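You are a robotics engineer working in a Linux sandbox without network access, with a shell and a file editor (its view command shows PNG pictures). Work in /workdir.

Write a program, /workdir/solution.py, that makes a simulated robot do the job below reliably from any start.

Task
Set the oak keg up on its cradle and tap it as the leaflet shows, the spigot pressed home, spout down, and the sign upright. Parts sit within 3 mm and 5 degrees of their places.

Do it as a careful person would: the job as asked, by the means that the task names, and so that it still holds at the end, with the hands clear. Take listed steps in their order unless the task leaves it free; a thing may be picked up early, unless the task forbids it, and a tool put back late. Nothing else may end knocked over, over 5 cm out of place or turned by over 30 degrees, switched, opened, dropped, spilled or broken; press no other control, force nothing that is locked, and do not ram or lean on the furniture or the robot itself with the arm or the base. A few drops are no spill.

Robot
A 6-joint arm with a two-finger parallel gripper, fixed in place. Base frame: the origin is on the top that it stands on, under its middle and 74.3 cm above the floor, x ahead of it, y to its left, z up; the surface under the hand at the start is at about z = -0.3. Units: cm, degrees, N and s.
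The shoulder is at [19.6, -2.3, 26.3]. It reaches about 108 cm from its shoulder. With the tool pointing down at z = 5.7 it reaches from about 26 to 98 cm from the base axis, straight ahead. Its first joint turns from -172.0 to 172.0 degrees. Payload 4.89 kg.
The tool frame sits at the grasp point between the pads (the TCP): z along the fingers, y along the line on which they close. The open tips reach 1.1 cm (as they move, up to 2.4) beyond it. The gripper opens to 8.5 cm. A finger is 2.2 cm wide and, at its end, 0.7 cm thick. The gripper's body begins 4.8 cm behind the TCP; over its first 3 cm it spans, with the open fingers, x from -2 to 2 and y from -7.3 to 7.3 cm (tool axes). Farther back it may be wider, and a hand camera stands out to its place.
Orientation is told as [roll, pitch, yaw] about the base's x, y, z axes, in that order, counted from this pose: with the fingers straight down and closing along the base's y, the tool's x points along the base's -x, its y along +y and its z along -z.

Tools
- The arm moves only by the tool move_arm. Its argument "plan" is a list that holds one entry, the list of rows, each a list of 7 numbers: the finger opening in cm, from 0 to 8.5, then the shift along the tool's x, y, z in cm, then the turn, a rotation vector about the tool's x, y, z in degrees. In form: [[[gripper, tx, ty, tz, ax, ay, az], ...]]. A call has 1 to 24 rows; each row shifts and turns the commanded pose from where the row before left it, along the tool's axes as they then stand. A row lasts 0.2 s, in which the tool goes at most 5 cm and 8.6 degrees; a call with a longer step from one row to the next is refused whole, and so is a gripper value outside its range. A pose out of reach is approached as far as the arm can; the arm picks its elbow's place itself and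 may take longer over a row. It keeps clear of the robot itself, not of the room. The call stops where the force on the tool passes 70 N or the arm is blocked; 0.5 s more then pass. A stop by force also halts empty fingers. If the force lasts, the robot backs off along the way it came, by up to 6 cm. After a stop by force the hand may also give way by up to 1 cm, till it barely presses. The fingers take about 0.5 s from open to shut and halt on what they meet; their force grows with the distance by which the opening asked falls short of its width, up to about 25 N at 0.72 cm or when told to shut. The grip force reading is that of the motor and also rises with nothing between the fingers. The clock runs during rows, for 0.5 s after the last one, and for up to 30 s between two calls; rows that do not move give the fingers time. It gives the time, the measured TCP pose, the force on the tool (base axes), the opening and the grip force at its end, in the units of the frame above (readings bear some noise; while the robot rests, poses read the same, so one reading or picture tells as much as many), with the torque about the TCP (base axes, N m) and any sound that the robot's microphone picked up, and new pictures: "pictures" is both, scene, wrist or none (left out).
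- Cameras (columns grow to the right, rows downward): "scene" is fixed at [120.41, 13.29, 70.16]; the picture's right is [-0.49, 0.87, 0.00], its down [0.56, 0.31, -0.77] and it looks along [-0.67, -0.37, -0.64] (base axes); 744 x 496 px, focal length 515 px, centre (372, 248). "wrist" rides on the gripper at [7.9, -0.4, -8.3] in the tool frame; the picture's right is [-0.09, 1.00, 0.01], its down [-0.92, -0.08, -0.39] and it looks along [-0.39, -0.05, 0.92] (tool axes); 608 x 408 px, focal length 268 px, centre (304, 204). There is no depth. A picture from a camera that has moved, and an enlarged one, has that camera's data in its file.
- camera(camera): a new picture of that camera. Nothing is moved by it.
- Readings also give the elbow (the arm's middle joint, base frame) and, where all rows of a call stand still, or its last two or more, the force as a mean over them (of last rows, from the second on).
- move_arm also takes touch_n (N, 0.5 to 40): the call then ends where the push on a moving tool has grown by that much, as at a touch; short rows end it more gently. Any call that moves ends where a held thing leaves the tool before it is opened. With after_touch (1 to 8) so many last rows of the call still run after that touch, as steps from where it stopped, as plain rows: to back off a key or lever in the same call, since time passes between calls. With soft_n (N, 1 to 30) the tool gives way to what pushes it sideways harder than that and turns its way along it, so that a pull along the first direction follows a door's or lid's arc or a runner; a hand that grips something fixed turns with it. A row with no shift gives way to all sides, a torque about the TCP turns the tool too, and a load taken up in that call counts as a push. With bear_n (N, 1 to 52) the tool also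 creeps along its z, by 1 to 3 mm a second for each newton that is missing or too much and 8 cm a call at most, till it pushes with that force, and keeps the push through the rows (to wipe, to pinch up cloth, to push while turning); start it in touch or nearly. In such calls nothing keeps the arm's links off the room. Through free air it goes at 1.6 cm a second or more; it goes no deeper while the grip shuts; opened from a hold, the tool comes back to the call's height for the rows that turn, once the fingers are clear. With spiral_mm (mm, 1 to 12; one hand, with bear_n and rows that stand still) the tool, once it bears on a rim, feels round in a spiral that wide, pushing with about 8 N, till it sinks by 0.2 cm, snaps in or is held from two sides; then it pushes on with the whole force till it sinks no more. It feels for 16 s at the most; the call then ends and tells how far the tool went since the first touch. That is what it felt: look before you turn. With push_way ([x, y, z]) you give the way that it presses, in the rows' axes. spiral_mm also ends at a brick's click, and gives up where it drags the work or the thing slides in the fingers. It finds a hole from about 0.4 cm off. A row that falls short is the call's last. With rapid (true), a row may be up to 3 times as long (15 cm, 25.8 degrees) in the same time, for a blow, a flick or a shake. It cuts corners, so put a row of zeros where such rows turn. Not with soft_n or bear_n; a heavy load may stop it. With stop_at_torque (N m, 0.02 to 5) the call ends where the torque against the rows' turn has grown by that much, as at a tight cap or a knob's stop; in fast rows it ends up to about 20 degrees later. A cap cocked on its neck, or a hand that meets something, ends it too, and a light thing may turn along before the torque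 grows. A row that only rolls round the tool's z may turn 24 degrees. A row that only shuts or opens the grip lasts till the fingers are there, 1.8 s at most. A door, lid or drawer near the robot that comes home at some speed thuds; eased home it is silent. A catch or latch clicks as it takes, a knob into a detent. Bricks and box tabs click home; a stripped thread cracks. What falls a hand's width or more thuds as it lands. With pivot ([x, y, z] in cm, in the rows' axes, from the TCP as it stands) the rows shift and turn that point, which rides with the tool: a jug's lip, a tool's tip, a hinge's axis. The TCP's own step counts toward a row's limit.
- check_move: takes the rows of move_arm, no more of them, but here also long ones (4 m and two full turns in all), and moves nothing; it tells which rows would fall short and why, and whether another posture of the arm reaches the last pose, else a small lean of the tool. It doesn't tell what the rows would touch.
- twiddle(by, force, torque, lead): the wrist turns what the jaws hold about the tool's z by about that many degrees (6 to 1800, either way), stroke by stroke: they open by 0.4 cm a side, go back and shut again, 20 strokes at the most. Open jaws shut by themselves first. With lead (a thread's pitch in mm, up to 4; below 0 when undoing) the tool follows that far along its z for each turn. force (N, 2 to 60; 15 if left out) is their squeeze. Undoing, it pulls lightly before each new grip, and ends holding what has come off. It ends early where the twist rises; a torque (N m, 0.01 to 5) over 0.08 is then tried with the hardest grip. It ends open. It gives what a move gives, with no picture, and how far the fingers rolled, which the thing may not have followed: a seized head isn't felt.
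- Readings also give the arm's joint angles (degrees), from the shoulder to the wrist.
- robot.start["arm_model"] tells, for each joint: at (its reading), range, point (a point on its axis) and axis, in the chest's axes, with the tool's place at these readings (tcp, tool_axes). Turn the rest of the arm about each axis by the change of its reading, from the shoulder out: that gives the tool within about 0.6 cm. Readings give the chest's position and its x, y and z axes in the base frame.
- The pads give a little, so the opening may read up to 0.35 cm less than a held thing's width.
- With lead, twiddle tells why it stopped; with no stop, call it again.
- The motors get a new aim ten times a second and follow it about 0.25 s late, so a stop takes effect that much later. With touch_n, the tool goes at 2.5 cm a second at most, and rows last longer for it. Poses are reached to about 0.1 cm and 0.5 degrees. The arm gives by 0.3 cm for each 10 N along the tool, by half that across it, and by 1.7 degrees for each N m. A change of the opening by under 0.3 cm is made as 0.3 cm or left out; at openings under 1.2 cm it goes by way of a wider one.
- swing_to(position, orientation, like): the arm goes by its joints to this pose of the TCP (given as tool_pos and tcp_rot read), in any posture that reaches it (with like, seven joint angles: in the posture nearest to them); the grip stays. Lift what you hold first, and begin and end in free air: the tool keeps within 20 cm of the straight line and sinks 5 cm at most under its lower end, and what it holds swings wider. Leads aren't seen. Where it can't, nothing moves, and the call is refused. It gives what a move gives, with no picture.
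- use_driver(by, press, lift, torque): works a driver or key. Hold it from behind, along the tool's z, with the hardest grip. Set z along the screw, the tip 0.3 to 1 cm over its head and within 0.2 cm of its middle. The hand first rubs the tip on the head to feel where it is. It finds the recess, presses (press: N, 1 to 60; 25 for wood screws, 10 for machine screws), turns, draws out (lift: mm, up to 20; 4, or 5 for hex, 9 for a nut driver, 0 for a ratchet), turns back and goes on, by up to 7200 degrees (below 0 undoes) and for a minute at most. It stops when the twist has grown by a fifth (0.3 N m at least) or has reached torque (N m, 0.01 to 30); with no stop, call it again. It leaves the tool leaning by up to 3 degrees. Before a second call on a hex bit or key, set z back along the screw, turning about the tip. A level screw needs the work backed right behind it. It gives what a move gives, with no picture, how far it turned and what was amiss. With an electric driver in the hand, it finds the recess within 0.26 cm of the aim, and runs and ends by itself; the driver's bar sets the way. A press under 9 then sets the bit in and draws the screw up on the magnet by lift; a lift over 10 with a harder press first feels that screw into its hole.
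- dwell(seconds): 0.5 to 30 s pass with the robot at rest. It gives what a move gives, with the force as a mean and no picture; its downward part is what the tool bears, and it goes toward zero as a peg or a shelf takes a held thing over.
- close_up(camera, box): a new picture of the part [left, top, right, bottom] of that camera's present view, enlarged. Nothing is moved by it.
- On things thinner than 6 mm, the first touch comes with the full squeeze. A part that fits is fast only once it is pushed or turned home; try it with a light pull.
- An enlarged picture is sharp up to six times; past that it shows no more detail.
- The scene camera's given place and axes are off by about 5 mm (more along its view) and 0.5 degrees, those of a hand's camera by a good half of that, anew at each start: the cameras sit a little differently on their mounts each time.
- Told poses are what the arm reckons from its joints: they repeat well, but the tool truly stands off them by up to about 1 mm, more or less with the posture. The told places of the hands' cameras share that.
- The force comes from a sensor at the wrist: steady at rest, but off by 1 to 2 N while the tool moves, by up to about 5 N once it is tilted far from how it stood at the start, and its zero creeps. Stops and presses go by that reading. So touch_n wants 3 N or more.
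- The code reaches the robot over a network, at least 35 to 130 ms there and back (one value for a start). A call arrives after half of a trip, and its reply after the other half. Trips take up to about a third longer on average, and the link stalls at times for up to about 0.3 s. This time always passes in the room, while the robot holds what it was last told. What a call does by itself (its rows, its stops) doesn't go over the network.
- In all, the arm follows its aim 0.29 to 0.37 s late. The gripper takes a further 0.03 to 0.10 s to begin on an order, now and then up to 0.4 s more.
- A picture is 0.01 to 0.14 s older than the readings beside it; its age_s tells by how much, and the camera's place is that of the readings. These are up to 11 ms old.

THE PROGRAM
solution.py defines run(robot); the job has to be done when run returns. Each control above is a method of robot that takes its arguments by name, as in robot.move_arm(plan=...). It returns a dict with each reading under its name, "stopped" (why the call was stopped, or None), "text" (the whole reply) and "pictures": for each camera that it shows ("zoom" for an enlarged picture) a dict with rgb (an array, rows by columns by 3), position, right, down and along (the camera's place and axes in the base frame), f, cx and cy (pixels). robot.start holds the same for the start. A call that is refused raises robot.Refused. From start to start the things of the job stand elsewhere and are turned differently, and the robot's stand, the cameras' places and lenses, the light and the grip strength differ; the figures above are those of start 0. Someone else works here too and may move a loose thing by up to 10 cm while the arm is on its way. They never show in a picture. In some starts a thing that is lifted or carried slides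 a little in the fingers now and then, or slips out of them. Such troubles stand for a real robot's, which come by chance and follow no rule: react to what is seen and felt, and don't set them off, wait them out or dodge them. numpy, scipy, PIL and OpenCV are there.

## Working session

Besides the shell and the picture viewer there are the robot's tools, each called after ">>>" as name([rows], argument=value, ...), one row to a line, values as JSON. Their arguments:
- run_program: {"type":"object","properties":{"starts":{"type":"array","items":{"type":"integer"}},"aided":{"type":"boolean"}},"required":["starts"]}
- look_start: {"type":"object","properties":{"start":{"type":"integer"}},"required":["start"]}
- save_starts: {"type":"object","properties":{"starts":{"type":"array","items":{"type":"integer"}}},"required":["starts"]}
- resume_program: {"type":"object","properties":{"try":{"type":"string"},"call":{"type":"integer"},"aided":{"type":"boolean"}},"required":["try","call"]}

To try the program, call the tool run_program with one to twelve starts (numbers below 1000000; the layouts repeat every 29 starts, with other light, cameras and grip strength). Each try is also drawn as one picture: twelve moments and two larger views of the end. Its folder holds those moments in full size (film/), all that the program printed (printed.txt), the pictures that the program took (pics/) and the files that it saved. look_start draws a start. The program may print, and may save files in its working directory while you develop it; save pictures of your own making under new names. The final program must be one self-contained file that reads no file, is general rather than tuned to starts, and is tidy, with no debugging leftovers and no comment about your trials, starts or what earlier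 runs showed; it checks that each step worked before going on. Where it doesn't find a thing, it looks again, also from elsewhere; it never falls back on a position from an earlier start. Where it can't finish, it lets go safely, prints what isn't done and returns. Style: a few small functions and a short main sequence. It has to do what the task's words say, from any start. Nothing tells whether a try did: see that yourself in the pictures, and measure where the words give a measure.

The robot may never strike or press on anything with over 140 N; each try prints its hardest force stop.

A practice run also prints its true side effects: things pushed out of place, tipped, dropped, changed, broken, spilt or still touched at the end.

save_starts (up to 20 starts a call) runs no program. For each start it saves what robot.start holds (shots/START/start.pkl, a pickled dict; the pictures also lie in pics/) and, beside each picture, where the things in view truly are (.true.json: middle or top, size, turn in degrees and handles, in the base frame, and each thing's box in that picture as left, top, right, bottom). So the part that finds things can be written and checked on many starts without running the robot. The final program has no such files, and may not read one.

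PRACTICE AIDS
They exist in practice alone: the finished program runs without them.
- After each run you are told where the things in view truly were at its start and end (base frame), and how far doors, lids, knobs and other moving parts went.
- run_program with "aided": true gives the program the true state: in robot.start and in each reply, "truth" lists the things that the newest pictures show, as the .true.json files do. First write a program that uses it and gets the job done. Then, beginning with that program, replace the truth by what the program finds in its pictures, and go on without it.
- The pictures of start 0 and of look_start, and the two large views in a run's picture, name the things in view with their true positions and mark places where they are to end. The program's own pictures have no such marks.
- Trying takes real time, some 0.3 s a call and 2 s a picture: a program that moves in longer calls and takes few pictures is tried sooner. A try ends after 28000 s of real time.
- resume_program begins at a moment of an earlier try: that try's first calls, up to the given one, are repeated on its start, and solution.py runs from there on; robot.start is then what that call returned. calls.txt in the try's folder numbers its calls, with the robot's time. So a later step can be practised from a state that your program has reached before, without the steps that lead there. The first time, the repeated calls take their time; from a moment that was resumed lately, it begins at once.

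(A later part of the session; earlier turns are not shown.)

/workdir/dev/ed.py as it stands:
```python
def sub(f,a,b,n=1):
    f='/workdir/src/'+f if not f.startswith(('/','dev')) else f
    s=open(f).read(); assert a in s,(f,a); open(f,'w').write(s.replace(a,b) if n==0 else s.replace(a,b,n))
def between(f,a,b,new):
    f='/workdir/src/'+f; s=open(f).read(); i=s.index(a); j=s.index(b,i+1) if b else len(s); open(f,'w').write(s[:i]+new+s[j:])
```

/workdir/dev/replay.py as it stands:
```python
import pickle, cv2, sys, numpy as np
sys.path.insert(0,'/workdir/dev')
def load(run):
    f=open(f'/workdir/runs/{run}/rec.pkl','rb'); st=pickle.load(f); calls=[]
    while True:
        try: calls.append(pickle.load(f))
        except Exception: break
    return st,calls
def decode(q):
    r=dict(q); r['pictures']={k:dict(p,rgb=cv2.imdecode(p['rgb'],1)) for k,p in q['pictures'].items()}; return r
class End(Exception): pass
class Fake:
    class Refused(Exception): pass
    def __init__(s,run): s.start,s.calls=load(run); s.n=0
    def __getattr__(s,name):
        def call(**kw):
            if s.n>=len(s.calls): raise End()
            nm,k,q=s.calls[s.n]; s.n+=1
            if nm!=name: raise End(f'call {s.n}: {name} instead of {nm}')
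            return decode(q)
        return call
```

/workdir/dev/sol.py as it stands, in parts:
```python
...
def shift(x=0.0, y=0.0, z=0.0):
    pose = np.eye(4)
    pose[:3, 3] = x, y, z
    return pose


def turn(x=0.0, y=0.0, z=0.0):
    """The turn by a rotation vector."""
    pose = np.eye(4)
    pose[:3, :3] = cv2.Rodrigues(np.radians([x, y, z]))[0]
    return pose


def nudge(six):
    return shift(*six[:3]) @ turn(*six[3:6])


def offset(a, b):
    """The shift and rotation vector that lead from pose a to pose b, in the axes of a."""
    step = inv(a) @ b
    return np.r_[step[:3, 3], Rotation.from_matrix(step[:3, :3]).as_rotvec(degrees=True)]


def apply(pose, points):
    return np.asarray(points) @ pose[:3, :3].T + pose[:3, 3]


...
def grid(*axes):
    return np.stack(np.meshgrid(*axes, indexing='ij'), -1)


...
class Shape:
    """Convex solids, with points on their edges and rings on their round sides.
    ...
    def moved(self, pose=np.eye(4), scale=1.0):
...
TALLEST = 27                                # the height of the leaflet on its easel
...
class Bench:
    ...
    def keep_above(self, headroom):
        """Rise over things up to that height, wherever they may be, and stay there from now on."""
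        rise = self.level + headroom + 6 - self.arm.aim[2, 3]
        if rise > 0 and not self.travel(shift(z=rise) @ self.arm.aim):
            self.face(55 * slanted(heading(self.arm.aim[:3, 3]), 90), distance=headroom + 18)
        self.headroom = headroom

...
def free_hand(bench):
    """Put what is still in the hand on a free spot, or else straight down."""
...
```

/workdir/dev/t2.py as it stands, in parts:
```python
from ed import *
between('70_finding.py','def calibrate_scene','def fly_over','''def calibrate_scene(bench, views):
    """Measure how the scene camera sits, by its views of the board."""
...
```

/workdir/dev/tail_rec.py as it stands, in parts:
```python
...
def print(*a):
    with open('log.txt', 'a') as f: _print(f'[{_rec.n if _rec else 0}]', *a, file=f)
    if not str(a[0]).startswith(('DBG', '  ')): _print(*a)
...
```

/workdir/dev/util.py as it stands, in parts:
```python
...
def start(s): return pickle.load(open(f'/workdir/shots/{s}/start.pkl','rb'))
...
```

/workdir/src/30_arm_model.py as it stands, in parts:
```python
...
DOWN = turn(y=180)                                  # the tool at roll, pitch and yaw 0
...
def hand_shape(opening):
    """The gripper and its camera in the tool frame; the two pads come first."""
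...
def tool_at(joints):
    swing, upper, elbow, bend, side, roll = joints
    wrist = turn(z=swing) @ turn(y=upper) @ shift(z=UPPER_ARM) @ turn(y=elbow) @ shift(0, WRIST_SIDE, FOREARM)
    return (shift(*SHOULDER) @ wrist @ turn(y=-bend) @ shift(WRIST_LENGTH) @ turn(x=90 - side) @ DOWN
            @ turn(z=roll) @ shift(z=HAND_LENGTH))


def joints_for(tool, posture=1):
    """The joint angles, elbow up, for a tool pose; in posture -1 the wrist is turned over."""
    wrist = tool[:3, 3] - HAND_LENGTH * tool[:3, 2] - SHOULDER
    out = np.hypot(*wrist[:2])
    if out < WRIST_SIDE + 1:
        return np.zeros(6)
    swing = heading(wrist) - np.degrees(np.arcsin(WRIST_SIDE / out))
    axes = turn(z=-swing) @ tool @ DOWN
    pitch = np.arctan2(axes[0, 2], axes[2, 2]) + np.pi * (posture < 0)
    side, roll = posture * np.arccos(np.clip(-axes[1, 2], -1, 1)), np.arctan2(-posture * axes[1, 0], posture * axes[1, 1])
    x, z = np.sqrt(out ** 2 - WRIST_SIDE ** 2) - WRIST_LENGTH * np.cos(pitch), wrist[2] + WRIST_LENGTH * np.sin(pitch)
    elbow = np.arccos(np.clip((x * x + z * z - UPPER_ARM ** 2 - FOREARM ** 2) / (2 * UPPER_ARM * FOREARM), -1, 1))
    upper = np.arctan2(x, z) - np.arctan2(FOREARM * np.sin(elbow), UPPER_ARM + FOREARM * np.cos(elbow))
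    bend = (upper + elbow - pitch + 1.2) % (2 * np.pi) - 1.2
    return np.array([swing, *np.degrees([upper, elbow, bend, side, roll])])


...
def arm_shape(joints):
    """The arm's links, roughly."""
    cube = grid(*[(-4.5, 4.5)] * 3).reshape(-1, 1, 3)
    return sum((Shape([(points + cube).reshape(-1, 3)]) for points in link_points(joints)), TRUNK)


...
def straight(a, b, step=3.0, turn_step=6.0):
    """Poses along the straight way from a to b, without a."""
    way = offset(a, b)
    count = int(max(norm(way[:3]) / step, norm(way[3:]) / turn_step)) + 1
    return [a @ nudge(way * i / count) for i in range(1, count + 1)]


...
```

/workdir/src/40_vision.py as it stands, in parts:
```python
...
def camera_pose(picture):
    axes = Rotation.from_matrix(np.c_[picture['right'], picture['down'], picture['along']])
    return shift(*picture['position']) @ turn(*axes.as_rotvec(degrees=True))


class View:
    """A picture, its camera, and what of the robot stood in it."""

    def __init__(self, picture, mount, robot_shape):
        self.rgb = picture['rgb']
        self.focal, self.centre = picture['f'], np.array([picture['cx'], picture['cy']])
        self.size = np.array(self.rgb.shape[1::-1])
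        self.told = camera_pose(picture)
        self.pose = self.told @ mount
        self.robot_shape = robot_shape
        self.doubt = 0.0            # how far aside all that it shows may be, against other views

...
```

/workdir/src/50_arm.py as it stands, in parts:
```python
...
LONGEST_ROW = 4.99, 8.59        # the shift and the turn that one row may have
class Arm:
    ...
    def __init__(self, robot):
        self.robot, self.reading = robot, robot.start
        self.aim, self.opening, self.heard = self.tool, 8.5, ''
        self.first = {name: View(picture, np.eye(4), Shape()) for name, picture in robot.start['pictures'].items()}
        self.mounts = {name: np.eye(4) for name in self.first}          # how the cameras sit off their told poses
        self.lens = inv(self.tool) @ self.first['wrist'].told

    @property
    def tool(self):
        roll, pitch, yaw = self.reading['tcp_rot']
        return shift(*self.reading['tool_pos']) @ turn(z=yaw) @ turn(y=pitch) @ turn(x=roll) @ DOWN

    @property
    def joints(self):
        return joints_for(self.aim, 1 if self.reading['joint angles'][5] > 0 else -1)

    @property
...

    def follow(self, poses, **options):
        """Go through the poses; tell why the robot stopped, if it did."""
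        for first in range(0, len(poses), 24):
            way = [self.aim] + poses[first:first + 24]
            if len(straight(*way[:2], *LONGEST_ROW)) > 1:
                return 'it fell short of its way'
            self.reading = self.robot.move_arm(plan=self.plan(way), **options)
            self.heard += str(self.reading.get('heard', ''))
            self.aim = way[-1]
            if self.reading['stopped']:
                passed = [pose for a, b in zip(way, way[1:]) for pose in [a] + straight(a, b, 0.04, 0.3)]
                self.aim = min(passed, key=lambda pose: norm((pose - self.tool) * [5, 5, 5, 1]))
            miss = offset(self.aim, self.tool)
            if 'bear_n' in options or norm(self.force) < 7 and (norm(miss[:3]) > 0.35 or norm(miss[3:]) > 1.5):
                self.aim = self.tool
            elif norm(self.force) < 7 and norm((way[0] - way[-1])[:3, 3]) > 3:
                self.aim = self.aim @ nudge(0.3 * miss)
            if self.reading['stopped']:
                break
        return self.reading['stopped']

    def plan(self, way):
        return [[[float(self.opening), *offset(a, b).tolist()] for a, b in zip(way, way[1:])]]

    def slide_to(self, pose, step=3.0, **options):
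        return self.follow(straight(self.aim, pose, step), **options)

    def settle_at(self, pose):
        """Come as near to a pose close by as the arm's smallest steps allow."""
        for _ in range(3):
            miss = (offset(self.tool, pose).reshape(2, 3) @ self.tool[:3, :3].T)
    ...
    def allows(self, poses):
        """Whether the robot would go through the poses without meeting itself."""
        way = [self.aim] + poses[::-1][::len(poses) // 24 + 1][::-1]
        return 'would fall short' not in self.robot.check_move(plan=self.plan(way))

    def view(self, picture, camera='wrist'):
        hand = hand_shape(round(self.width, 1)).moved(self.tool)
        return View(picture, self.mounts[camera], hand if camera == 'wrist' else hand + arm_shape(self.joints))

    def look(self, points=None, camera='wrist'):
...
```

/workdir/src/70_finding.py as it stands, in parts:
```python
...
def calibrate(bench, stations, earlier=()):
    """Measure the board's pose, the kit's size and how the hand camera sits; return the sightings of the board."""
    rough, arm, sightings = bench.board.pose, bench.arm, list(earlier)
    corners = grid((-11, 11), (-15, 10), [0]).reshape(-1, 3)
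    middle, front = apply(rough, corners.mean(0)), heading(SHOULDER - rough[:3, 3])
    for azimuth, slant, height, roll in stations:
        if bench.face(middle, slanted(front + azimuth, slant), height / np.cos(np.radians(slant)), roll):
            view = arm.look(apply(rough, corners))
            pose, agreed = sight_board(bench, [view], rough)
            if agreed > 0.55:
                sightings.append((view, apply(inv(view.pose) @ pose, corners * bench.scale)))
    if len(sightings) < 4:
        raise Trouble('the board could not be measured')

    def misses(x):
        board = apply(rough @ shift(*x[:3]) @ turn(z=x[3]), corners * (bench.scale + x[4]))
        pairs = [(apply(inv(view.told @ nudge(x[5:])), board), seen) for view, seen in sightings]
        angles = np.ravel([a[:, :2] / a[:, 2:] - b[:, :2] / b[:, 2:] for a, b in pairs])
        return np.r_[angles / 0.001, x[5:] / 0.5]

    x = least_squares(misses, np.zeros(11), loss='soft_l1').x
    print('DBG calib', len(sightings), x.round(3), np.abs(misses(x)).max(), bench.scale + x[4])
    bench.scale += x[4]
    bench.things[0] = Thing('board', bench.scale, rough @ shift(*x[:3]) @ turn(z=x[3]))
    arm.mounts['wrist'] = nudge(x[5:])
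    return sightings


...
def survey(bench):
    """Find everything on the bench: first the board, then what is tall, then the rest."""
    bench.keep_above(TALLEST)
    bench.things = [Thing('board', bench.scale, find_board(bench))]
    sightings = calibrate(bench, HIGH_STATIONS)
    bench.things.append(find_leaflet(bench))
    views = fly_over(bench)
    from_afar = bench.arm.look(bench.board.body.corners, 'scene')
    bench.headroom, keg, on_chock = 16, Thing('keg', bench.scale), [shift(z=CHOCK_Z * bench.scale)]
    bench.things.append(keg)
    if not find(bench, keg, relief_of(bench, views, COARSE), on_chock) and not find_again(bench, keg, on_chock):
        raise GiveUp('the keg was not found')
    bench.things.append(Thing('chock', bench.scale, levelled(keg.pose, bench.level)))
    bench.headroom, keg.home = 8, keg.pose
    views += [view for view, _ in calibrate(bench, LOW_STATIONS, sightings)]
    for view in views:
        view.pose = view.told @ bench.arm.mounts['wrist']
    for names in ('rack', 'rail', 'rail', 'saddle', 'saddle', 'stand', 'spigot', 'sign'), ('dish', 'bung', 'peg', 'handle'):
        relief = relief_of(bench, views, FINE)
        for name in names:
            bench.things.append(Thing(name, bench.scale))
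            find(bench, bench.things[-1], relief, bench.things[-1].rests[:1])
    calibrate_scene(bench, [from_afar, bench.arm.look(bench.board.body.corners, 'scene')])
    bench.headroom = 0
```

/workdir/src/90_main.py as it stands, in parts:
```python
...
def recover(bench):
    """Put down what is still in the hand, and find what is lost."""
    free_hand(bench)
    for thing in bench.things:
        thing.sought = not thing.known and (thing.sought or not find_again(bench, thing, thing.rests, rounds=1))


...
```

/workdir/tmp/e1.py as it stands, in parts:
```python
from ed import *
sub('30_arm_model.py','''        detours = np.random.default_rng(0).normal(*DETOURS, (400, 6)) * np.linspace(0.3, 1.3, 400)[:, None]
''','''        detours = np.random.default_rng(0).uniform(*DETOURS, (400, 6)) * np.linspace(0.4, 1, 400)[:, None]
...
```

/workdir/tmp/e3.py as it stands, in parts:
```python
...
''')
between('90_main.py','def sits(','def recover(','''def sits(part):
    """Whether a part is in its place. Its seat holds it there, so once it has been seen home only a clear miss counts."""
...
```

```bash
cd /workdir && cat > tmp/c5.py <<'E'
from st import *
import os
np.set_printoptions(precision=2)
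corners = grid((-11, 11), (-15, 10), [0]).reshape(-1, 3)
def drift(j,dj): return tool_at(j+dj)@inv(tool_at(j))
def resid(S,sc,B,x):
    board=apply(B@shift(*x[:3])@turn(z=x[3]),corners*(sc+x[4])); out=[]
    for n,told,seen,j,ag,c in S:
        a=apply(inv(drift(np.delete(j,2),np.r_[0,x[11:15],0])@told@nudge(x[5:11])),board); b=apply(seen,corners*sc)
        out.append((a[:,:2]/a[:,2:]-b[:,:2]/b[:,2:]).ravel()/0.001)
    return np.array(out)
def fit(S,sc,B,pj):
    return least_squares(lambda x:np.r_[resid(S,sc,B,x).ravel(),x[5:11]/0.5,x[11:]/pj],np.zeros(15),loss='soft_l1').x
if __name__=='__main__':
  for f in sorted(glob.glob('tmp/sight/*')):
    sc,B,S=pickle.load(open(f,'rb'))
    C=[s for s in S if s[-1]]; O=[s for s in S if not s[-1] and s[4]>0.75]
    xa=fit(C+O,sc,B,0.1); x0=fit(C,sc,B,1e-4); x1=fit(C,sc,B,0.04); x2=fit(C,sc,B,0.1)
    rms=lambda x: np.sqrt((resid(O,sc,B,x)**2).mean()).round(2)
    print(os.path.basename(f)[:-4],len(O),xa[11:],x1[11:],'rms',rms(x0),rms(x1),rms(x2),rms(xa),'dscale',((np.array([x0[4],x1[4],x2[4]])-xa[4])*100).round(2),'dmount',[float(norm(x[5:8]-xa[5:8]).round(2)) for x in (x0,x1,x2)],flush=True)
E
T=560 ./P tmp/c5.py
```

```text
049_start34 10 [-0.02 -0.03 -0.02 -0.01] [ 0.01  0.   -0.03 -0.03] rms 1.01 1.28 1.37 0.75 dscale [0.01 0.01 0.01] dmount [0.05, 0.07, 0.07]
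049_start44 12 [ 0.    0.01  0.05 -0.07] [ 0.01  0.    0.05 -0.08] rms 1.72 1.35 1.37 0.92 dscale [0.07 0.02 0.01] dmount [0.13, 0.05, 0.04]
049_start61 9 [-0.14  0.07  0.02  0.03] [ 0.    0.02 -0.01  0.03] rms 2.19 2.15 2.31 0.7 dscale [0.19 0.16 0.13] dmount [0.11, 0.13, 0.14]
049_start64 17 [-0.02 -0.04 -0.    0.02] [-0.01 -0.03 -0.03  0.03] rms 1.37 1.37 1.44 0.99 dscale [-0.    0.06  0.08] dmount [0.04, 0.06, 0.08]
049_start71 11 [ 0.05 -0.02  0.03 -0.04] [ 0.01 -0.02  0.02 -0.03] rms 1.05 0.92 0.96 0.73 dscale [0.03 0.03 0.04] dmount [0.04, 0.02, 0.03]
049_start76 11 [ 0.02 -0.02 -0.    0.04] [ 0.    0.   -0.04  0.03] rms 0.95 0.95 1.07 0.48 dscale [-0.06 -0.02  0.  ] dmount [0.02, 0.05, 0.08]
050_start31 8 [ 0.03 -0.08  0.    0.03] [ 0.   -0.06 -0.    0.04] rms 1.07 0.74 0.87 0.47 dscale [-0.05  0.02  0.07] dmount [0.04, 0.03, 0.05]
050_start38 7 [-0.05  0.02 -0.01 -0.03] [-0.02 -0.01 -0.03 -0.02] rms 0.86 0.81 0.91 0.43 dscale [-0.03 -0.03 -0.03] dmount [0.02, 0.04, 0.05]
050_start46 9 [-0.04  0.06  0.02 -0.03] [-0.   -0.01 -0.01 -0.  ] rms 0.97 0.99 1.04 0.57 dscale [-0.01  0.    0.02] dmount [0.04, 0.03, 0.03]
050_start48 13 [ 0.11  0.05  0.06 -0.05] [ 0.05  0.03  0.03 -0.06] rms 1.39 0.88 0.82 0.62 dscale [-0.04 -0.06 -0.07] dmount [0.01, 0.02, 0.02]
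050_start59 9 [-0.04  0.   -0.    0.02] [ 0.   -0.   -0.03  0.01] rms 1.04 1.1 1.17 0.81 dscale [-0.06 -0.05 -0.03] dmount [0.03, 0.01, 0.03]
050_start63 10 [-0.02 -0.02 -0.07  0.02] [-0.01  0.   -0.02  0.02] rms 1.21 1.13 1.1 0.72 dscale [-0.22 -0.22 -0.22] dmount [0.11, 0.1, 0.09]
052_start35 10 [-0.    0.01  0.01  0.01] [ 0.    0.01 -0.02  0.01] rms 1.47 1.49 1.51 1.07 dscale [0.1  0.09 0.09] dmount [0.04, 0.07, 0.08]
052_start58 13 [ 0.01  0.03  0.01 -0.02] [ 0.    0.01  0.01 -0.  ] rms 1.04 1.04 1.05 0.65 dscale [-0.01 -0.02 -0.03] dmount [0.06, 0.06, 0.06]
052_start60 7 [-0.08 -0.01 -0.08  0.03] [-0.02 -0.05 -0.09  0.04] rms 1.52 1.07 1.62 0.59 dscale [0.11 0.21 0.28] dmount [0.01, 0.09, 0.15]
052_start65 11 [-0.03 -0.04 -0.02 -0.  ] [-0.   -0.03 -0.02 -0.02] rms 1.04 0.92 0.92 0.59 dscale [-0.01  0.01  0.04] dmount [0.06, 0.06, 0.07]
052_start68 9 [-0.03  0.05 -0.01  0.01] [ 0.    0.01 -0.02  0.02] rms 1.14 1.15 1.17 0.49 dscale [0.02 0.04 0.05] dmount [0.02, 0.04, 0.05]
052_start95 9 [ 0.02  0.04  0.07 -0.02] [ 0.01  0.02  0.01 -0.01] rms 2.28 2.11 2.05 0.73 dscale [0.06 0.04 0.03] dmount [0.04, 0.06, 0.06]
061_start2038 6 [-0.03  0.05  0.04  0.03] [0.   0.02 0.02 0.04] rms 1.09 0.83 0.83 0.61 dscale [-0.02 -0.03 -0.04] dmount [0.02, 0.01, 0.02]
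061_start2047 8 [-0.03 -0.01 -0.06  0.01] [-0.01 -0.01 -0.04 -0.  ] rms 1.06 1.02 1.1 0.65 dscale [0.03 0.05 0.08] dmount [0.11, 0.05, 0.01]
061_start2925 10 [-0.02  0.05 -0.01  0.02] [ 0.01  0.01 -0.02  0.04] rms 1.2 1.45 1.57 0.5 dscale [0.06 0.09 0.1 ] dmount [0.03, 0.08, 0.09]
061_start3033 9 [-0.01  0.05  0.08  0.05] [-0.   -0.02  0.02  0.06] rms 1.19 1.49 1.58 0.57 dscale [0.   0.04 0.06] dmount [0.08, 0.08, 0.08]
061_start3037 9 [-0.03  0.01  0.09  0.05] [-0.01 -0.    0.06  0.06] rms 1.06 0.72 0.69 0.55 dscale [0.04 0.02 0.  ] dmount [0.09, 0.03, 0.02]
064_start2904 18 [-0.04  0.04  0.08  0.04] [0.03 0.03 0.02 0.02] rms 1.8 1.8 1.76 0.74 dscale [0.11 0.06 0.  ] dmount [0.15, 0.15, 0.12]
064_start2906 8 [ 0.07 -0.06 -0.    0.01] [ 0.   -0.02 -0.    0.01] rms 1.37 1.29 1.25 0.62 dscale [0.06 0.07 0.09] dmount [0.07, 0.06, 0.04]
064_start2908 13 [-0.01 -0.14 -0.16 -0.35] [-0.   -0.12 -0.13 -0.36] rms 7.02 3.16 3.14 2.78 dscale [-0.49 -0.08 -0.03] dmount [0.33, 0.05, 0.07]
064_start2914 8 [ 0.03  0.01  0.08 -0.04] [ 0.01  0.02  0.05 -0.03] rms 1.21 0.76 0.71 0.51 dscale [-0.02 -0.03 -0.06] dmount [0.06, 0.04, 0.03]
```

```bash
cd /workdir && cp -r src tmp/src_before_zeros && grep -n "mounts\|\.told\|View(" src/*.py && cat > tmp/e.py <<'E'
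from ed import *
sub('30_arm_model.py','''def joints_for(''','''def drift(joints, zeros):
    """How the tool stands off its told pose, in its own axes, when the four middle joints are off by the zeros."""
    return inv(tool_at(joints)) @ tool_at(joints + np.r_[0, zeros, 0])


def joints_for(''')
sub('40_vision.py','''    def __init__(self, picture, mount, robot_shape):''','''    def __init__(self, picture, joints, robot_shape=Shape()):''')
sub('40_vision.py','''        self.told = camera_pose(picture)
        self.pose = self.told @ mount
        self.robot_shape = robot_shape
''','''        self.pose = self.told = camera_pose(picture)
        self.joints, self.robot_shape = joints, robot_shape
''')
sub('50_arm.py','''        self.aim, self.opening, self.heard = self.tool, 8.5, ''
        self.first = {name: View(picture, np.eye(4), Shape()) for name, picture in robot.start['pictures'].items()}
        self.mounts = {name: np.eye(4) for name in self.first}          # how the cameras sit off their told poses
        self.lens = inv(self.tool) @ self.first['wrist'].told

    @property
    def tool(self):
        roll, pitch, yaw = self.reading['tcp_rot']
        return shift(*self.reading['tool_pos']) @ turn(z=yaw) @ turn(y=pitch) @ turn(x=roll) @ DOWN

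    @property
    def joints(self):
        return joints_for(self.aim, 1 if self.reading['joint angles'][5] > 0 else -1)
''','''        self.first = {name: View(picture, self.told_joints) for name, picture in robot.start['pictures'].items()}
        self.mounts = {name: np.eye(4) for name in self.first}          # how the cameras sit off their told poses
        self.zeros = np.zeros(4)                                        # and the joints off their told angles
        self.aim, self.opening, self.heard = self.tool, 8.5, ''
        self.lens = inv(self.tool) @ self.first['wrist'].told

    @property
    def told_joints(self):
        return np.delete(self.reading['joint angles'], 2)

    @property
    def drift(self):
        return drift(self.told_joints, self.zeros)

    @property
    def tool(self):
        roll, pitch, yaw = self.reading['tcp_rot']
        return shift(*self.reading['tool_pos']) @ turn(z=yaw) @ turn(y=pitch) @ turn(x=roll) @ DOWN @ self.drift

    @property
    def joints(self):
        return joints_for(self.aim, 1 if self.told_joints[4] > 0 else -1)
''')
between('50_arm.py','    def follow(','    def slide_to','''    def follow(self, poses, **options):
        """Go through the poses; tell why the robot stopped, if it did."""
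        for first in range(0, len(poses), 24):
            way = self.told_way(poses[first:first + 24])
            if len(straight(*way[:2], *LONGEST_ROW)) > 1:
                return 'it fell short of its way'
            self.reading = self.robot.move_arm(plan=self.plan(way), **options)
            self.heard += str(self.reading.get('heard', ''))
            way, tool = way @ self.drift, self.tool
            self.aim = way[-1]
            if self.reading['stopped']:
                passed = [pose for a, b in zip(way, way[1:]) for pose in [a] + straight(a, b, 0.04, 0.3)]
                self.aim = min(passed, key=lambda pose: norm((pose - tool) * [5, 5, 5, 1]))
            miss = offset(self.aim, tool)
            if 'bear_n' in options or norm(self.force) < 7 and (norm(miss[:3]) > 0.35 or norm(miss[3:]) > 1.5):
                self.aim = tool
            elif norm(self.force) < 7 and norm((way[0] - way[-1])[:3, 3]) > 3:
                self.aim = self.aim @ nudge(0.3 * miss)
            if self.reading['stopped']:
                break
        return self.reading['stopped']

    def told_way(self, poses):
        """The way from the present aim through the poses, as the robot reckons them."""
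        return np.array([self.aim, *poses]) @ inv(self.drift)

    def plan(self, way):
        return [[[float(self.opening), *offset(a, b).tolist()] for a, b in zip(way, way[1:])]]

''')
sub('50_arm.py','way = [self.aim] + poses[::-1][::len(poses) // 24 + 1][::-1]','way = self.told_way(poses[::-1][::len(poses) // 24 + 1][::-1])')
sub('50_arm.py','''    def view(self, picture, camera='wrist'):
        hand = hand_shape(round(self.width, 1)).moved(self.tool)
        return View(picture, self.mounts[camera], hand if camera == 'wrist' else hand + arm_shape(self.joints))
''','''    def adjust(self, mount, zeros):
        """Take up a measurement of how the hand camera sits and of the joints' zeros."""
        told_aim = self.aim @ inv(self.drift)
        self.mounts['wrist'], self.zeros = mount, zeros
        self.aim = told_aim @ self.drift

    def eye(self, view, mount, zeros):
        """Where the hand camera stood for a view."""
        return view.told @ inv(self.lens) @ drift(view.joints, zeros) @ self.lens @ mount

    def view(self, picture, camera='wrist'):
        hand, mount = hand_shape(round(self.width, 1)).moved(self.tool), self.mounts[camera]
        view = View(picture, self.told_joints, hand if camera == 'wrist' else hand + arm_shape(self.joints))
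        view.pose = self.eye(view, mount, self.zeros) if camera == 'wrist' else view.told @ mount
        return view
''')
sub('70_finding.py','''"""Measure the board's pose, the kit's size and how the hand camera sits; return the sightings of the board."""''',
 '''"""Measure the board's pose, the kit's size, the hand camera's mount and the joints' zeros; return the sightings."""''')
sub('70_finding.py','''apply(inv(view.told @ nudge(x[5:])), board)''','''apply(inv(arm.eye(view, nudge(x[5:11]), x[11:])), board)''')
sub('70_finding.py','''x[5:] / 0.5]''','''x[5:11] / 0.5, x[11:] / 0.04]''')
sub('70_finding.py','np.zeros(11)','np.zeros(15)')
sub('70_finding.py',"arm.mounts['wrist'] = nudge(x[5:])","arm.adjust(nudge(x[5:11]), x[11:])")
sub('70_finding.py',"view.pose = view.told @ bench.arm.mounts['wrist']","view.pose = bench.arm.eye(view, bench.arm.mounts['wrist'], bench.arm.zeros)")
sub('90_main.py','''    free_hand(bench)
    with suppress(Trouble):
        bench.keep_above(TALLEST)
''','''    with suppress(Trouble, robot.Refused):
        free_hand(bench)
        bench.keep_above(TALLEST)
''')
E
./P tmp/e.py && ./build.sh && cat src/75_planning.py
```

```text
src/40_vision.py:36:        self.told = camera_pose(picture)
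src/40_vision.py:37:        self.pose = self.told @ mount
src/50_arm.py:12:        self.first = {name: View(picture, np.eye(4), Shape()) for name, picture in robot.start['pictures'].items()}
src/50_arm.py:13:        self.mounts = {name: np.eye(4) for name in self.first}          # how the cameras sit off their told poses
src/50_arm.py:14:        self.lens = inv(self.tool) @ self.first['wrist'].told
src/50_arm.py:85:        return View(picture, self.mounts[camera], hand if camera == 'wrist' else hand + arm_shape(self.joints))
src/50_arm.py:91:            pose = (self.tool @ self.lens if camera == 'wrist' else whole.told) @ self.mounts[camera]
src/50_arm.py:92:            pixels = np.clip(whole.project(apply(whole.told @ inv(pose), points)), 0, whole.size)
src/70_finding.py:64:        pairs = [(apply(inv(view.told @ nudge(x[5:])), board), seen) for view, seen in sightings]
src/70_finding.py:72:    arm.mounts['wrist'] = nudge(x[5:])
src/70_finding.py:78:    board, told, screen, best = bench.board, views[0].told, bench.bodies(bench.board), SURE
src/70_finding.py:85:            bench.arm.mounts['scene'], best = inv(told) @ board.pose @ inv(pose) @ told, agreed
src/70_finding.py:371:        view.pose = view.told @ bench.arm.mounts['wrist']
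# ---------------------------------------------------------------- choosing grips

@dataclass(eq=False)
class Hold:
    """A thing's pose in the tool frame, by one of its grips."""
    pose: np.ndarray
    grip: Grip
    cost: float


@dataclass
class Stance:
    """How the hand stands at a thing, where it waits open before or after, and where it holds the thing clear."""
    tool: np.ndarray
    posture: int
    opening: float
    away: np.ndarray
    hover: np.ndarray
    cost: float


@lru_cache(maxsize=None)
def holds(thing):
    """All ways to hold a thing, the best first: in the middle of the pads, by their ends, or by their corners."""
    found = []
    for grip, lean, flip in itertools.product(thing.grips, range(-170, 181, 10), (0, 180)):
        if flip and thing.repeat < 360 and abs(grip.frame[2, 1]) < 0.5:     # the same as on a likeness of the thing
            continue
        facing = grip.frame @ turn(z=flip) @ DOWN @ turn(y=lean)
        slant = min(180 - tilt(facing), 70)
        end_on = max(30 - angle(facing[:3, :3] @ HAND_CAMERA, UP), 0)       # the camera should see the thing's foot
        for aside, depth, cost in [(0, grip.depth, 0), (0, 0.35, 20), (0, 0.15, 45), (-0.7, 0.38, 35), (0.7, 0.38, 35),
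                                   (0, 0, 70), (-0.9, 0.1, 70), (0.9, 0.1, 70)]:
            tool = facing @ shift(aside, 0, depth - tip_reach(grip.width))
            found.append(Hold(inv(tool), grip, grip.cost + cost + 0.3 * slant + 0.01 * slant ** 2 + 2 * end_on))
    return sorted(found, key=lambda hold: hold.cost)


@lru_cache(maxsize=None)
def only_pads_touch(thing, hold):
    hand, skin = hand_shape(round(hold.grip.width + 0.25, 1)), apply(hold.pose, thing.shape.skin)
    return hand.gap(skin, 1) > 0.05 and hand.gap(skin * [1, 0, 1] - [0, 0, 0.5], 1) > 0.05


def strain(tool, posture):
    """What it costs to be near the joints' limits; infinite beyond them."""
    free = leeway(joints_for(tool, posture))
    return 2 * np.maximum(15 - free, 0).sum() + 60 * (posture < 0) if free.min() > 0 else np.inf


def stance(tool, posture, width, place, obstacles, least):
    """The stance for a tool pose at a place, or None where there is no room."""
    def room(pose, opening, most=3.0):
        return clearance(joints_for(pose, posture), opening, obstacles, most=most) if strain(pose, posture) < np.inf else -1

    shut = room(tool, width, 0.7)
    outs = [aside * np.cross(UP, place.way) - (place.entry + HOVER) * place.way for aside in (0, 4, -4) if shut > least]
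    hover = next((shift(*out) @ tool for out in outs if room(shift(*out) @ tool, width, 0.7) > least), None)
    for spare in (2.0, 1.2, 0.7) if hover is not None else ():
        opening = min(width + spare, 8.5)
        there = min(shut, room(tool, opening, 0.7))
        for back in (-tool[:3, 2], UP, 0.6 * (UP - tool[:3, 2])) if there > least else ():
            away = shift(*5 * back) @ tool
            if all(room(pose, opening, 0.7) > min(there, 0.6) - 0.05 for pose in straight(tool, away, 1.3)):
                cost = strain(tool, posture) + 10 * (2 - spare) + 20 * (0.7 - there) + 5 * (3 - room(away, opening))
                blind = obstacles.hides(apply(hover, HAND_CAMERA), place.goal[None, :3, 3] - (place.entry + 0.2) * place.way)[0]
                return Stance(tool, posture, opening, away, hover, cost + 20 * blind)
    return None


def stance_at(bench, thing, place, hold, width, obstacles, least=0.07):
    """The best stance for a thing that is held so at a place, or None."""
    tools = thing.likenesses(place.goal) @ inv(hold)
    lowest = (tools[:, 2, :3] @ hand_shape(round(width, 1)).corners.T).min(1) + tools[:, 2, 3] - bench.level
    postures = (1, -1) if norm(place.goal[:2, 3] - SHOULDER[:2]) < 40 else (1,)
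    options = itertools.product(tools[(tools[:, 2, 2] < 0.1) & (lowest > least)], postures)
    best = None
    for tool, posture in sorted(options, key=lambda option: strain(*option)):
        if strain(tool, posture) + 3 < (best.cost if best else np.inf) and not bench.bars(tool):
            found = stance(tool, posture, width, place, obstacles, least)
            best = found if found and (not best or found.cost < best.cost) else best
    return best


def far_over(thing):
    """Whether it is a keg that has rolled too far to be righted with one grip."""
    return thing.name == 'keg' and tilt(thing.pose) > 70 and abs(thing.pose[2, 1]) < 0.5


def righting(thing):
    """The moves that roll a fallen keg upright on the bench, or half way; the fingers cannot hold it out sideways."""
    if thing.name != 'keg' or tilt(thing.pose) < 7:
        return []
    spot = shift(*thing.middle[:2], thing.body.corners[:, 2].min())
    axis = slanted(heading(thing.pose[:3, 2]) - 90, 90)
    return [spot @ thing.resting(turn(*axis * by) @ scaled(thing.pose, 0)) @ inv(thing.pose)
            for by in np.linspace(0, tilt(thing.pose) / (2 if far_over(thing) else 1), 24)]


def stops(bench, thing):
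    """Places to put a thing down meanwhile: in its holder, or any way up on the roomiest spot near by."""
    if thing.name == 'keg':         # it is too heavy to be held out sideways
        return [bench.spot(seat @ turn(z=yaw), 1.6, 6) for seat in bench.holder_seats(thing) for yaw in (0, 180)]
    others = bench.bodies(thing) + block((-11, 11), (-22, 10), (0, 15)).moved(bench.top)

    def merit(spot):
        reach = norm(spot[:2] - SHOULDER[:2])
        room = others.gap(spot + np.outer([0.2, 6, 12], UP), 16)
        return room - 0.06 * norm(spot - thing.middle) - 0.5 * max(abs(reach - 60) - 12, 0)

    spots = grid(np.arange(-48, 49, 3), np.arange(-18, 19, 3), [0]).reshape(-1, 3)
    spot = bench.top @ shift(*max(spots, key=lambda spot: merit(apply(bench.top, spot))))
    holder = [] if thing.home is None else [bench.spot(thing.home, 1.6, 6)]
    return holder + [bench.spot(spot @ turn(z=yaw) @ rest) for rest in thing.rests[not KINDS[thing.name].stands:]
                     for yaw in range(0, (thing.repeat or 1) if abs(rest[2, 2]) > 0.99 else 360, 90)]


class Planner:
    """Chooses how to take one thing from where it lies to a place."""

    def __init__(self, bench, thing):
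        self.bench, self.thing, self.stances = bench, thing, {}
        self.obstacles = bench.obstacles(thing, *bench.riders(thing))
        self.riders = sum((rider.body for rider in bench.riders(thing)), Shape())
        self.here, self.righting = bench.spot(thing.pose, 1), righting(thing)[::-3]

    def stance(self, place, hold):
        if (id(place), hold) not in self.stances:
            obstacles = self.obstacles + self.riders if place is self.here else self.obstacles
            found = stance_at(self.bench, self.thing, place, hold.pose, hold.grip.width, obstacles)
            far = place is self.here and norm(self.thing.middle[:2] - SHOULDER[:2]) > 85
            self.stances[id(place), hold] = found or far and hold.grip.width < 2.7 and self.twisted_stance(hold)
        return self.stances[id(place), hold]

    def twisted_stance(self, hold):
        """A stance at a narrow thing that cannot be reached squarely: the closing fingers turn it on the bench."""
        thing = self.thing
        pivot = shift(*(thing.pose @ hold.grip.frame)[:3, 3])
        for twist in 15, -15, 25, -25, 35, -35:
            place = self.bench.spot(pivot @ turn(z=twist) @ inv(pivot) @ thing.pose, 1)
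            found = stance_at(self.bench, thing, place, hold.pose, min(hold.grip.width + 4, 8), self.obstacles + thing.body)
            if found and self.bench.bodies(thing).gap(apply(place.goal, thing.shape.skin), 1) > 0.5:
                found.cost += 20 + 2 * abs(twist)
                return found
        return None

    def suits(self, hold, *places):
        places = sorted(places, key=lambda place: abs(place.goal[2, 2]))        # lying things leave the fewest choices
        if not only_pads_touch(self.thing, hold) or not all(self.stance(place, hold) for place in places):
            return False
        takes = [self.stance(place, hold) for place in places if place is self.here]
        return all(clearance(joints_for(roll @ take.tool, take.posture), hold.grip.width, self.obstacles) > 0
                   for take in takes for roll in self.righting)

    def shared_hold(self, a, b):
        """The best hold that suits both places, or None."""
        best, least = None, np.inf
        for hold in holds(self.thing):
            if hold.cost + 10 < least and self.suits(hold, a, b):
                cost = hold.cost + self.stance(a, hold).cost + self.stance(b, hold).cost
                best, least = (hold, cost) if cost < least else (best, least)
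        return best

    def next_move(self, places):
        """The hold, the stance to take it, and one of the places or else a stop on the way there; or None."""
        meanwhile = stops(self.bench, self.thing)
        for _ in range(4) if self.shared_hold(self.here, self.here) else ():
            for place in places:
                hold = self.shared_hold(self.here, place)
                if hold:
                    return hold, self.stance(self.here, hold), place
            places = [stop for stop in meanwhile if any(self.shared_hold(place, stop) for place in places)]
        return None
```

>>> run_program(starts=[2908,2906,5023,5025,5020], aided=true)

```text
start 2908: the program ran to its end; ended at 1312 s after 652 calls; force stops 0; side effects: none; picture: runs/065_start2908/film.png
truly, at the start (base frame, cm): cradle rail middle [65.5, -40.8, 1.8], turned -115.0 degrees; cradle saddle middle [39.8, -29.4, 2.5], turned -71.0 degrees; cradle rail middle [19.5, -32.5, 1.8], turned 18.0 degrees; cradle saddle middle [29.4, -48.5, 2.5], turned 135.0 degrees; small oak keg middle [31.4, 16.8, 7.7], turned -84.0 degrees; spigot handle middle [53.9, -33.2, 1.8], turned -35.0 degrees; vent peg middle [46.8, -51.8, 1.5], turned -96.0 degrees; copper drip dish middle [45.1, 7.0, 1.0], turned 93.0 degrees; chalk sign middle [48.1, -45.3, 2.9], turned -84.0 degrees; wooden spigot middle [50.1, -23.1, 2.9], turned -84.0 degrees; keg leaflet middle [63.3, -4.5, 12.7], turned -78.0 degrees
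truly, at the end (base frame, cm): cradle rail middle [34.7, -3.5, 2.6], turned -174.0 degrees; cradle saddle middle [30.7, -8.4, 4.5], turned -84.0 degrees; cradle rail middle [35.7, -12.4, 2.6], turned 6.0 degrees; cradle saddle middle [39.7, -7.5, 4.5], turned 96.0 degrees; small oak keg middle [35.2, -7.9, 11.7], turned -84.0 degrees; spigot handle middle [53.9, -33.2, 1.8], turned -35.0 degrees; vent peg middle [46.8, -51.8, 1.5], turned -96.0 degrees; copper drip dish middle [24.1, -9.1, 1.8], turned -160.0 degrees; chalk sign middle [48.1, -45.3, 2.9], turned -84.0 degrees; wooden spigot middle [15.4, -12.2, 3.3], turned -15.0 degrees
the spigot did not go in
the fingers did not get the spigot
the fingers did not get the spigot
the fingers did not get the spigot
the spigot did not sit in the hand as it should
the spigot did not sit in the hand as it should
no grip takes the spigot to its place
Not fitted: spigot, handle, bung, peg, sign
real 1331 s, robot 789 s, cpu 501

start 2906: the program ran to its end; ended at 1096 s after 703 calls; force stops 0; side effects: none; picture: runs/065_start2906/film.png
truly, at the start (base frame, cm): cradle rail middle [28.8, -29.6, 1.5], turned 176.0 degrees; cradle saddle middle [31.0, -35.0, 2.2], turned 5.0 degrees; cradle rail middle [25.7, -42.9, 1.5], turned 21.0 degrees; cradle saddle middle [31.2, -60.7, 2.2], turned -72.0 degrees; small oak keg middle [33.3, 9.9, 7.2], turned -89.0 degrees; spigot handle middle [44.3, -53.5, 2.0], turned -83.0 degrees; wooden bung middle [41.9, 30.7, 0.8], turned -157.0 degrees; vent peg middle [49.8, -44.6, 1.2], turned 150.0 degrees; copper drip dish middle [25.0, 29.1, 0.7], turned -110.0 degrees; chalk sign middle [37.7, -21.1, 3.7], turned -175.0 degrees; wooden spigot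 middle [48.2, -31.7, 2.6], turned -89.0 degrees; keg leaflet middle [63.6, -11.8, 12.0], turned -95.0 degrees
truly, at the end (base frame, cm): cradle rail middle [34.6, -10.8, 2.2], turned -179.0 degrees; cradle saddle middle [39.0, -15.1, 4.1], turned -89.0 degrees; cradle rail middle [34.7, -19.4, 2.2], turned -179.0 degrees; cradle saddle middle [30.3, -15.2, 4.1], turned 91.0 degrees; small oak keg middle [34.7, -15.2, 11.0], turned -89.0 degrees; spigot handle middle [24.1, -15.3, 8.9], turned 90.0 degrees; wooden bung middle [34.7, -15.3, 18.3], turned 2.0 degrees; vent peg middle [34.7, -15.3, 19.6], turned 47.0 degrees; copper drip dish middle [23.9, -15.3, 1.5], turned -78.0 degrees; chalk sign middle [22.5, -21.8, 2.9], turned 91.0 degrees; wooden spigot middle [26.2, -15.3, 6.7], turned -89.0 degrees; keg leaflet middle [63.6, -11.8, 12.0], turned -95.0 degrees
there is no way to put the spigot there
The keg is set up and tapped.
real 1077 s, robot 872 s, cpu 165

start 5023: the program ran to its end; ended at 1370 s after 834 calls; force stops 0; side effects: none; picture: runs/065_start5023/film.png
truly, at the start (base frame, cm): cradle rail middle [28.8, -29.6, 1.5], turned 176.0 degrees; cradle saddle middle [31.0, -35.0, 2.2], turned 5.0 degrees; cradle rail middle [25.7, -42.9, 1.5], turned 21.0 degrees; cradle saddle middle [31.2, -60.7, 2.2], turned -72.0 degrees; small oak keg middle [33.3, 9.9, 7.2], turned -89.0 degrees; spigot handle middle [44.3, -53.5, 2.0], turned -83.0 degrees; wooden bung middle [41.9, 30.7, 0.8], turned -157.0 degrees; vent peg middle [49.8, -44.6, 1.2], turned 150.0 degrees; copper drip dish middle [25.0, 29.1, 0.7], turned -110.0 degrees; chalk sign middle [37.7, -21.1, 3.7], turned -175.0 degrees; wooden spigot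 middle [48.2, -31.7, 2.6], turned -89.0 degrees; keg leaflet middle [63.6, -11.8, 12.0], turned -95.0 degrees
truly, at the end (base frame, cm): cradle rail middle [34.6, -10.8, 2.2], turned -179.0 degrees; cradle saddle middle [39.1, -15.0, 4.1], turned 91.0 degrees; cradle rail middle [34.8, -19.4, 2.2], turned -179.0 degrees; cradle saddle middle [30.4, -15.2, 4.1], turned 91.0 degrees; small oak keg middle [34.7, -15.1, 11.0], turned -89.0 degrees; spigot handle middle [24.0, -15.3, 8.9], turned 91.0 degrees; wooden bung middle [34.7, -15.1, 18.2], turned -104.0 degrees; vent peg middle [34.8, -15.1, 19.6], turned -106.0 degrees; copper drip dish middle [24.1, -15.2, 1.5], turned 150.0 degrees; chalk sign middle [22.6, -21.7, 2.9], turned 91.0 degrees; wooden spigot middle [26.2, -15.3, 6.7], turned -89.0 degrees; keg leaflet middle [63.6, -11.8, 12.0], turned -95.0 degrees
the dish has slipped out
the handle has slipped out
the bung has slipped out
The keg is set up and tapped.
real 1284 s, robot 1026 s, cpu 217

start 5025: the program ran to its end; ended at 1298 s after 826 calls; force stops 0; side effects: none; picture: runs/065_start5025/film.png
truly, at the start (base frame, cm): cradle rail middle [65.5, -40.8, 1.8], turned -115.0 degrees; cradle saddle middle [39.8, -29.4, 2.5], turned -71.0 degrees; cradle rail middle [19.5, -32.5, 1.8], turned 18.0 degrees; cradle saddle middle [29.4, -48.5, 2.5], turned 135.0 degrees; small oak keg middle [31.4, 16.8, 7.7], turned -84.0 degrees; spigot handle middle [53.9, -33.2, 1.8], turned -35.0 degrees; wooden bung middle [9.9, 38.2, 1.1], turned 177.0 degrees; vent peg middle [46.8, -51.8, 1.5], turned -96.0 degrees; copper drip dish middle [45.1, 7.0, 1.0], turned 93.0 degrees; chalk sign middle [48.1, -45.3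, 2.9], turned -84.0 degrees; wooden spigot middle [50.1, -23.1, 2.9], turned -84.0 degrees; keg leaflet middle [63.3, -4.5, 12.7], turned -78.0 degrees
truly, at the end (base frame, cm): cradle rail middle [34.7, -3.6, 2.6], turned -174.0 degrees; cradle saddle middle [39.7, -7.6, 4.5], turned 96.0 degrees; cradle rail middle [35.7, -12.4, 2.6], turned 6.0 degrees; cradle saddle middle [30.8, -8.5, 4.5], turned 96.0 degrees; small oak keg middle [35.2, -8.0, 11.6], turned -84.0 degrees; spigot handle middle [24.2, -9.1, 9.5], turned -84.0 degrees; wooden bung middle [35.3, -8.1, 19.1], turned 74.0 degrees; vent peg middle [35.3, -8.1, 20.5], turned -144.0 degrees; copper drip dish middle [24.0, -9.0, 1.8], turned -6.0 degrees; chalk sign middle [23.3, -15.9, 3.3], turned -84.0 degrees; wooden spigot middle [26.4, -8.9, 7.2], turned -84.0 degrees; keg leaflet middle [63.3, -4.5, 12.7], turned -78.0 degrees
the saddle has slipped out
the sign has slipped out
there is no way to put the sign there
the sign did not go in
The keg is set up and tapped.
real 1260 s, robot 1031 s, cpu 191

start 5020: the program ran to its end; ended at 946 s after 631 calls; force stops 0; side effects: none; picture: runs/065_start5020/film.png
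truly, at the start (base frame, cm): cradle rail middle [7.5, 54.0, 1.6], turned -96.0 degrees; cradle saddle middle [13.2, 20.4, 2.3], turned 71.0 degrees; cradle rail middle [50.9, 12.6, 1.6], turned 124.0 degrees; cradle saddle middle [23.5, -3.0, 2.3], turned 136.0 degrees; small oak keg middle [21.7, 71.4, 7.3], turned -83.0 degrees; spigot handle middle [26.3, 11.6, 1.6], turned 61.0 degrees; wooden bung middle [37.3, 96.2, 0.9], turned -30.0 degrees; vent peg middle [31.5, 34.3, 1.3], turned 126.0 degrees; copper drip dish middle [5.0, 66.3, 0.8], turned 128.0 degrees; chalk sign middle [39.0, 9.5, 2.7], turned -83.0 degrees; wooden spigot middle [40.6, 31.4, 2.7], turned -83.0 degrees; keg leaflet middle [55.8, 43.6, 12.6], turned -74.0 degrees
truly, at the end (base frame, cm): cradle rail middle [25.1, 50.9, 2.3], turned -173.0 degrees; cradle saddle middle [29.8, 47.2, 4.1], turned 97.0 degrees; cradle rail middle [26.1, 42.5, 2.3], turned -173.0 degrees; cradle saddle middle [21.4, 46.2, 4.1], turned -83.0 degrees; small oak keg middle [25.6, 46.7, 10.9], turned -84.0 degrees; spigot handle middle [15.2, 45.5, 8.9], turned -83.0 degrees; wooden bung middle [25.7, 46.7, 18.0], turned 51.0 degrees; vent peg middle [25.7, 46.7, 19.3], turned 71.0 degrees; copper drip dish middle [15.2, 45.5, 1.6], turned -109.0 degrees; chalk sign middle [14.4, 38.9, 3.0], turned 96.0 degrees; wooden spigot middle [17.3, 45.8, 6.7], turned -84.0 degrees
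The keg is set up and tapped.
real 928 s, robot 782 s, cpu 112
```

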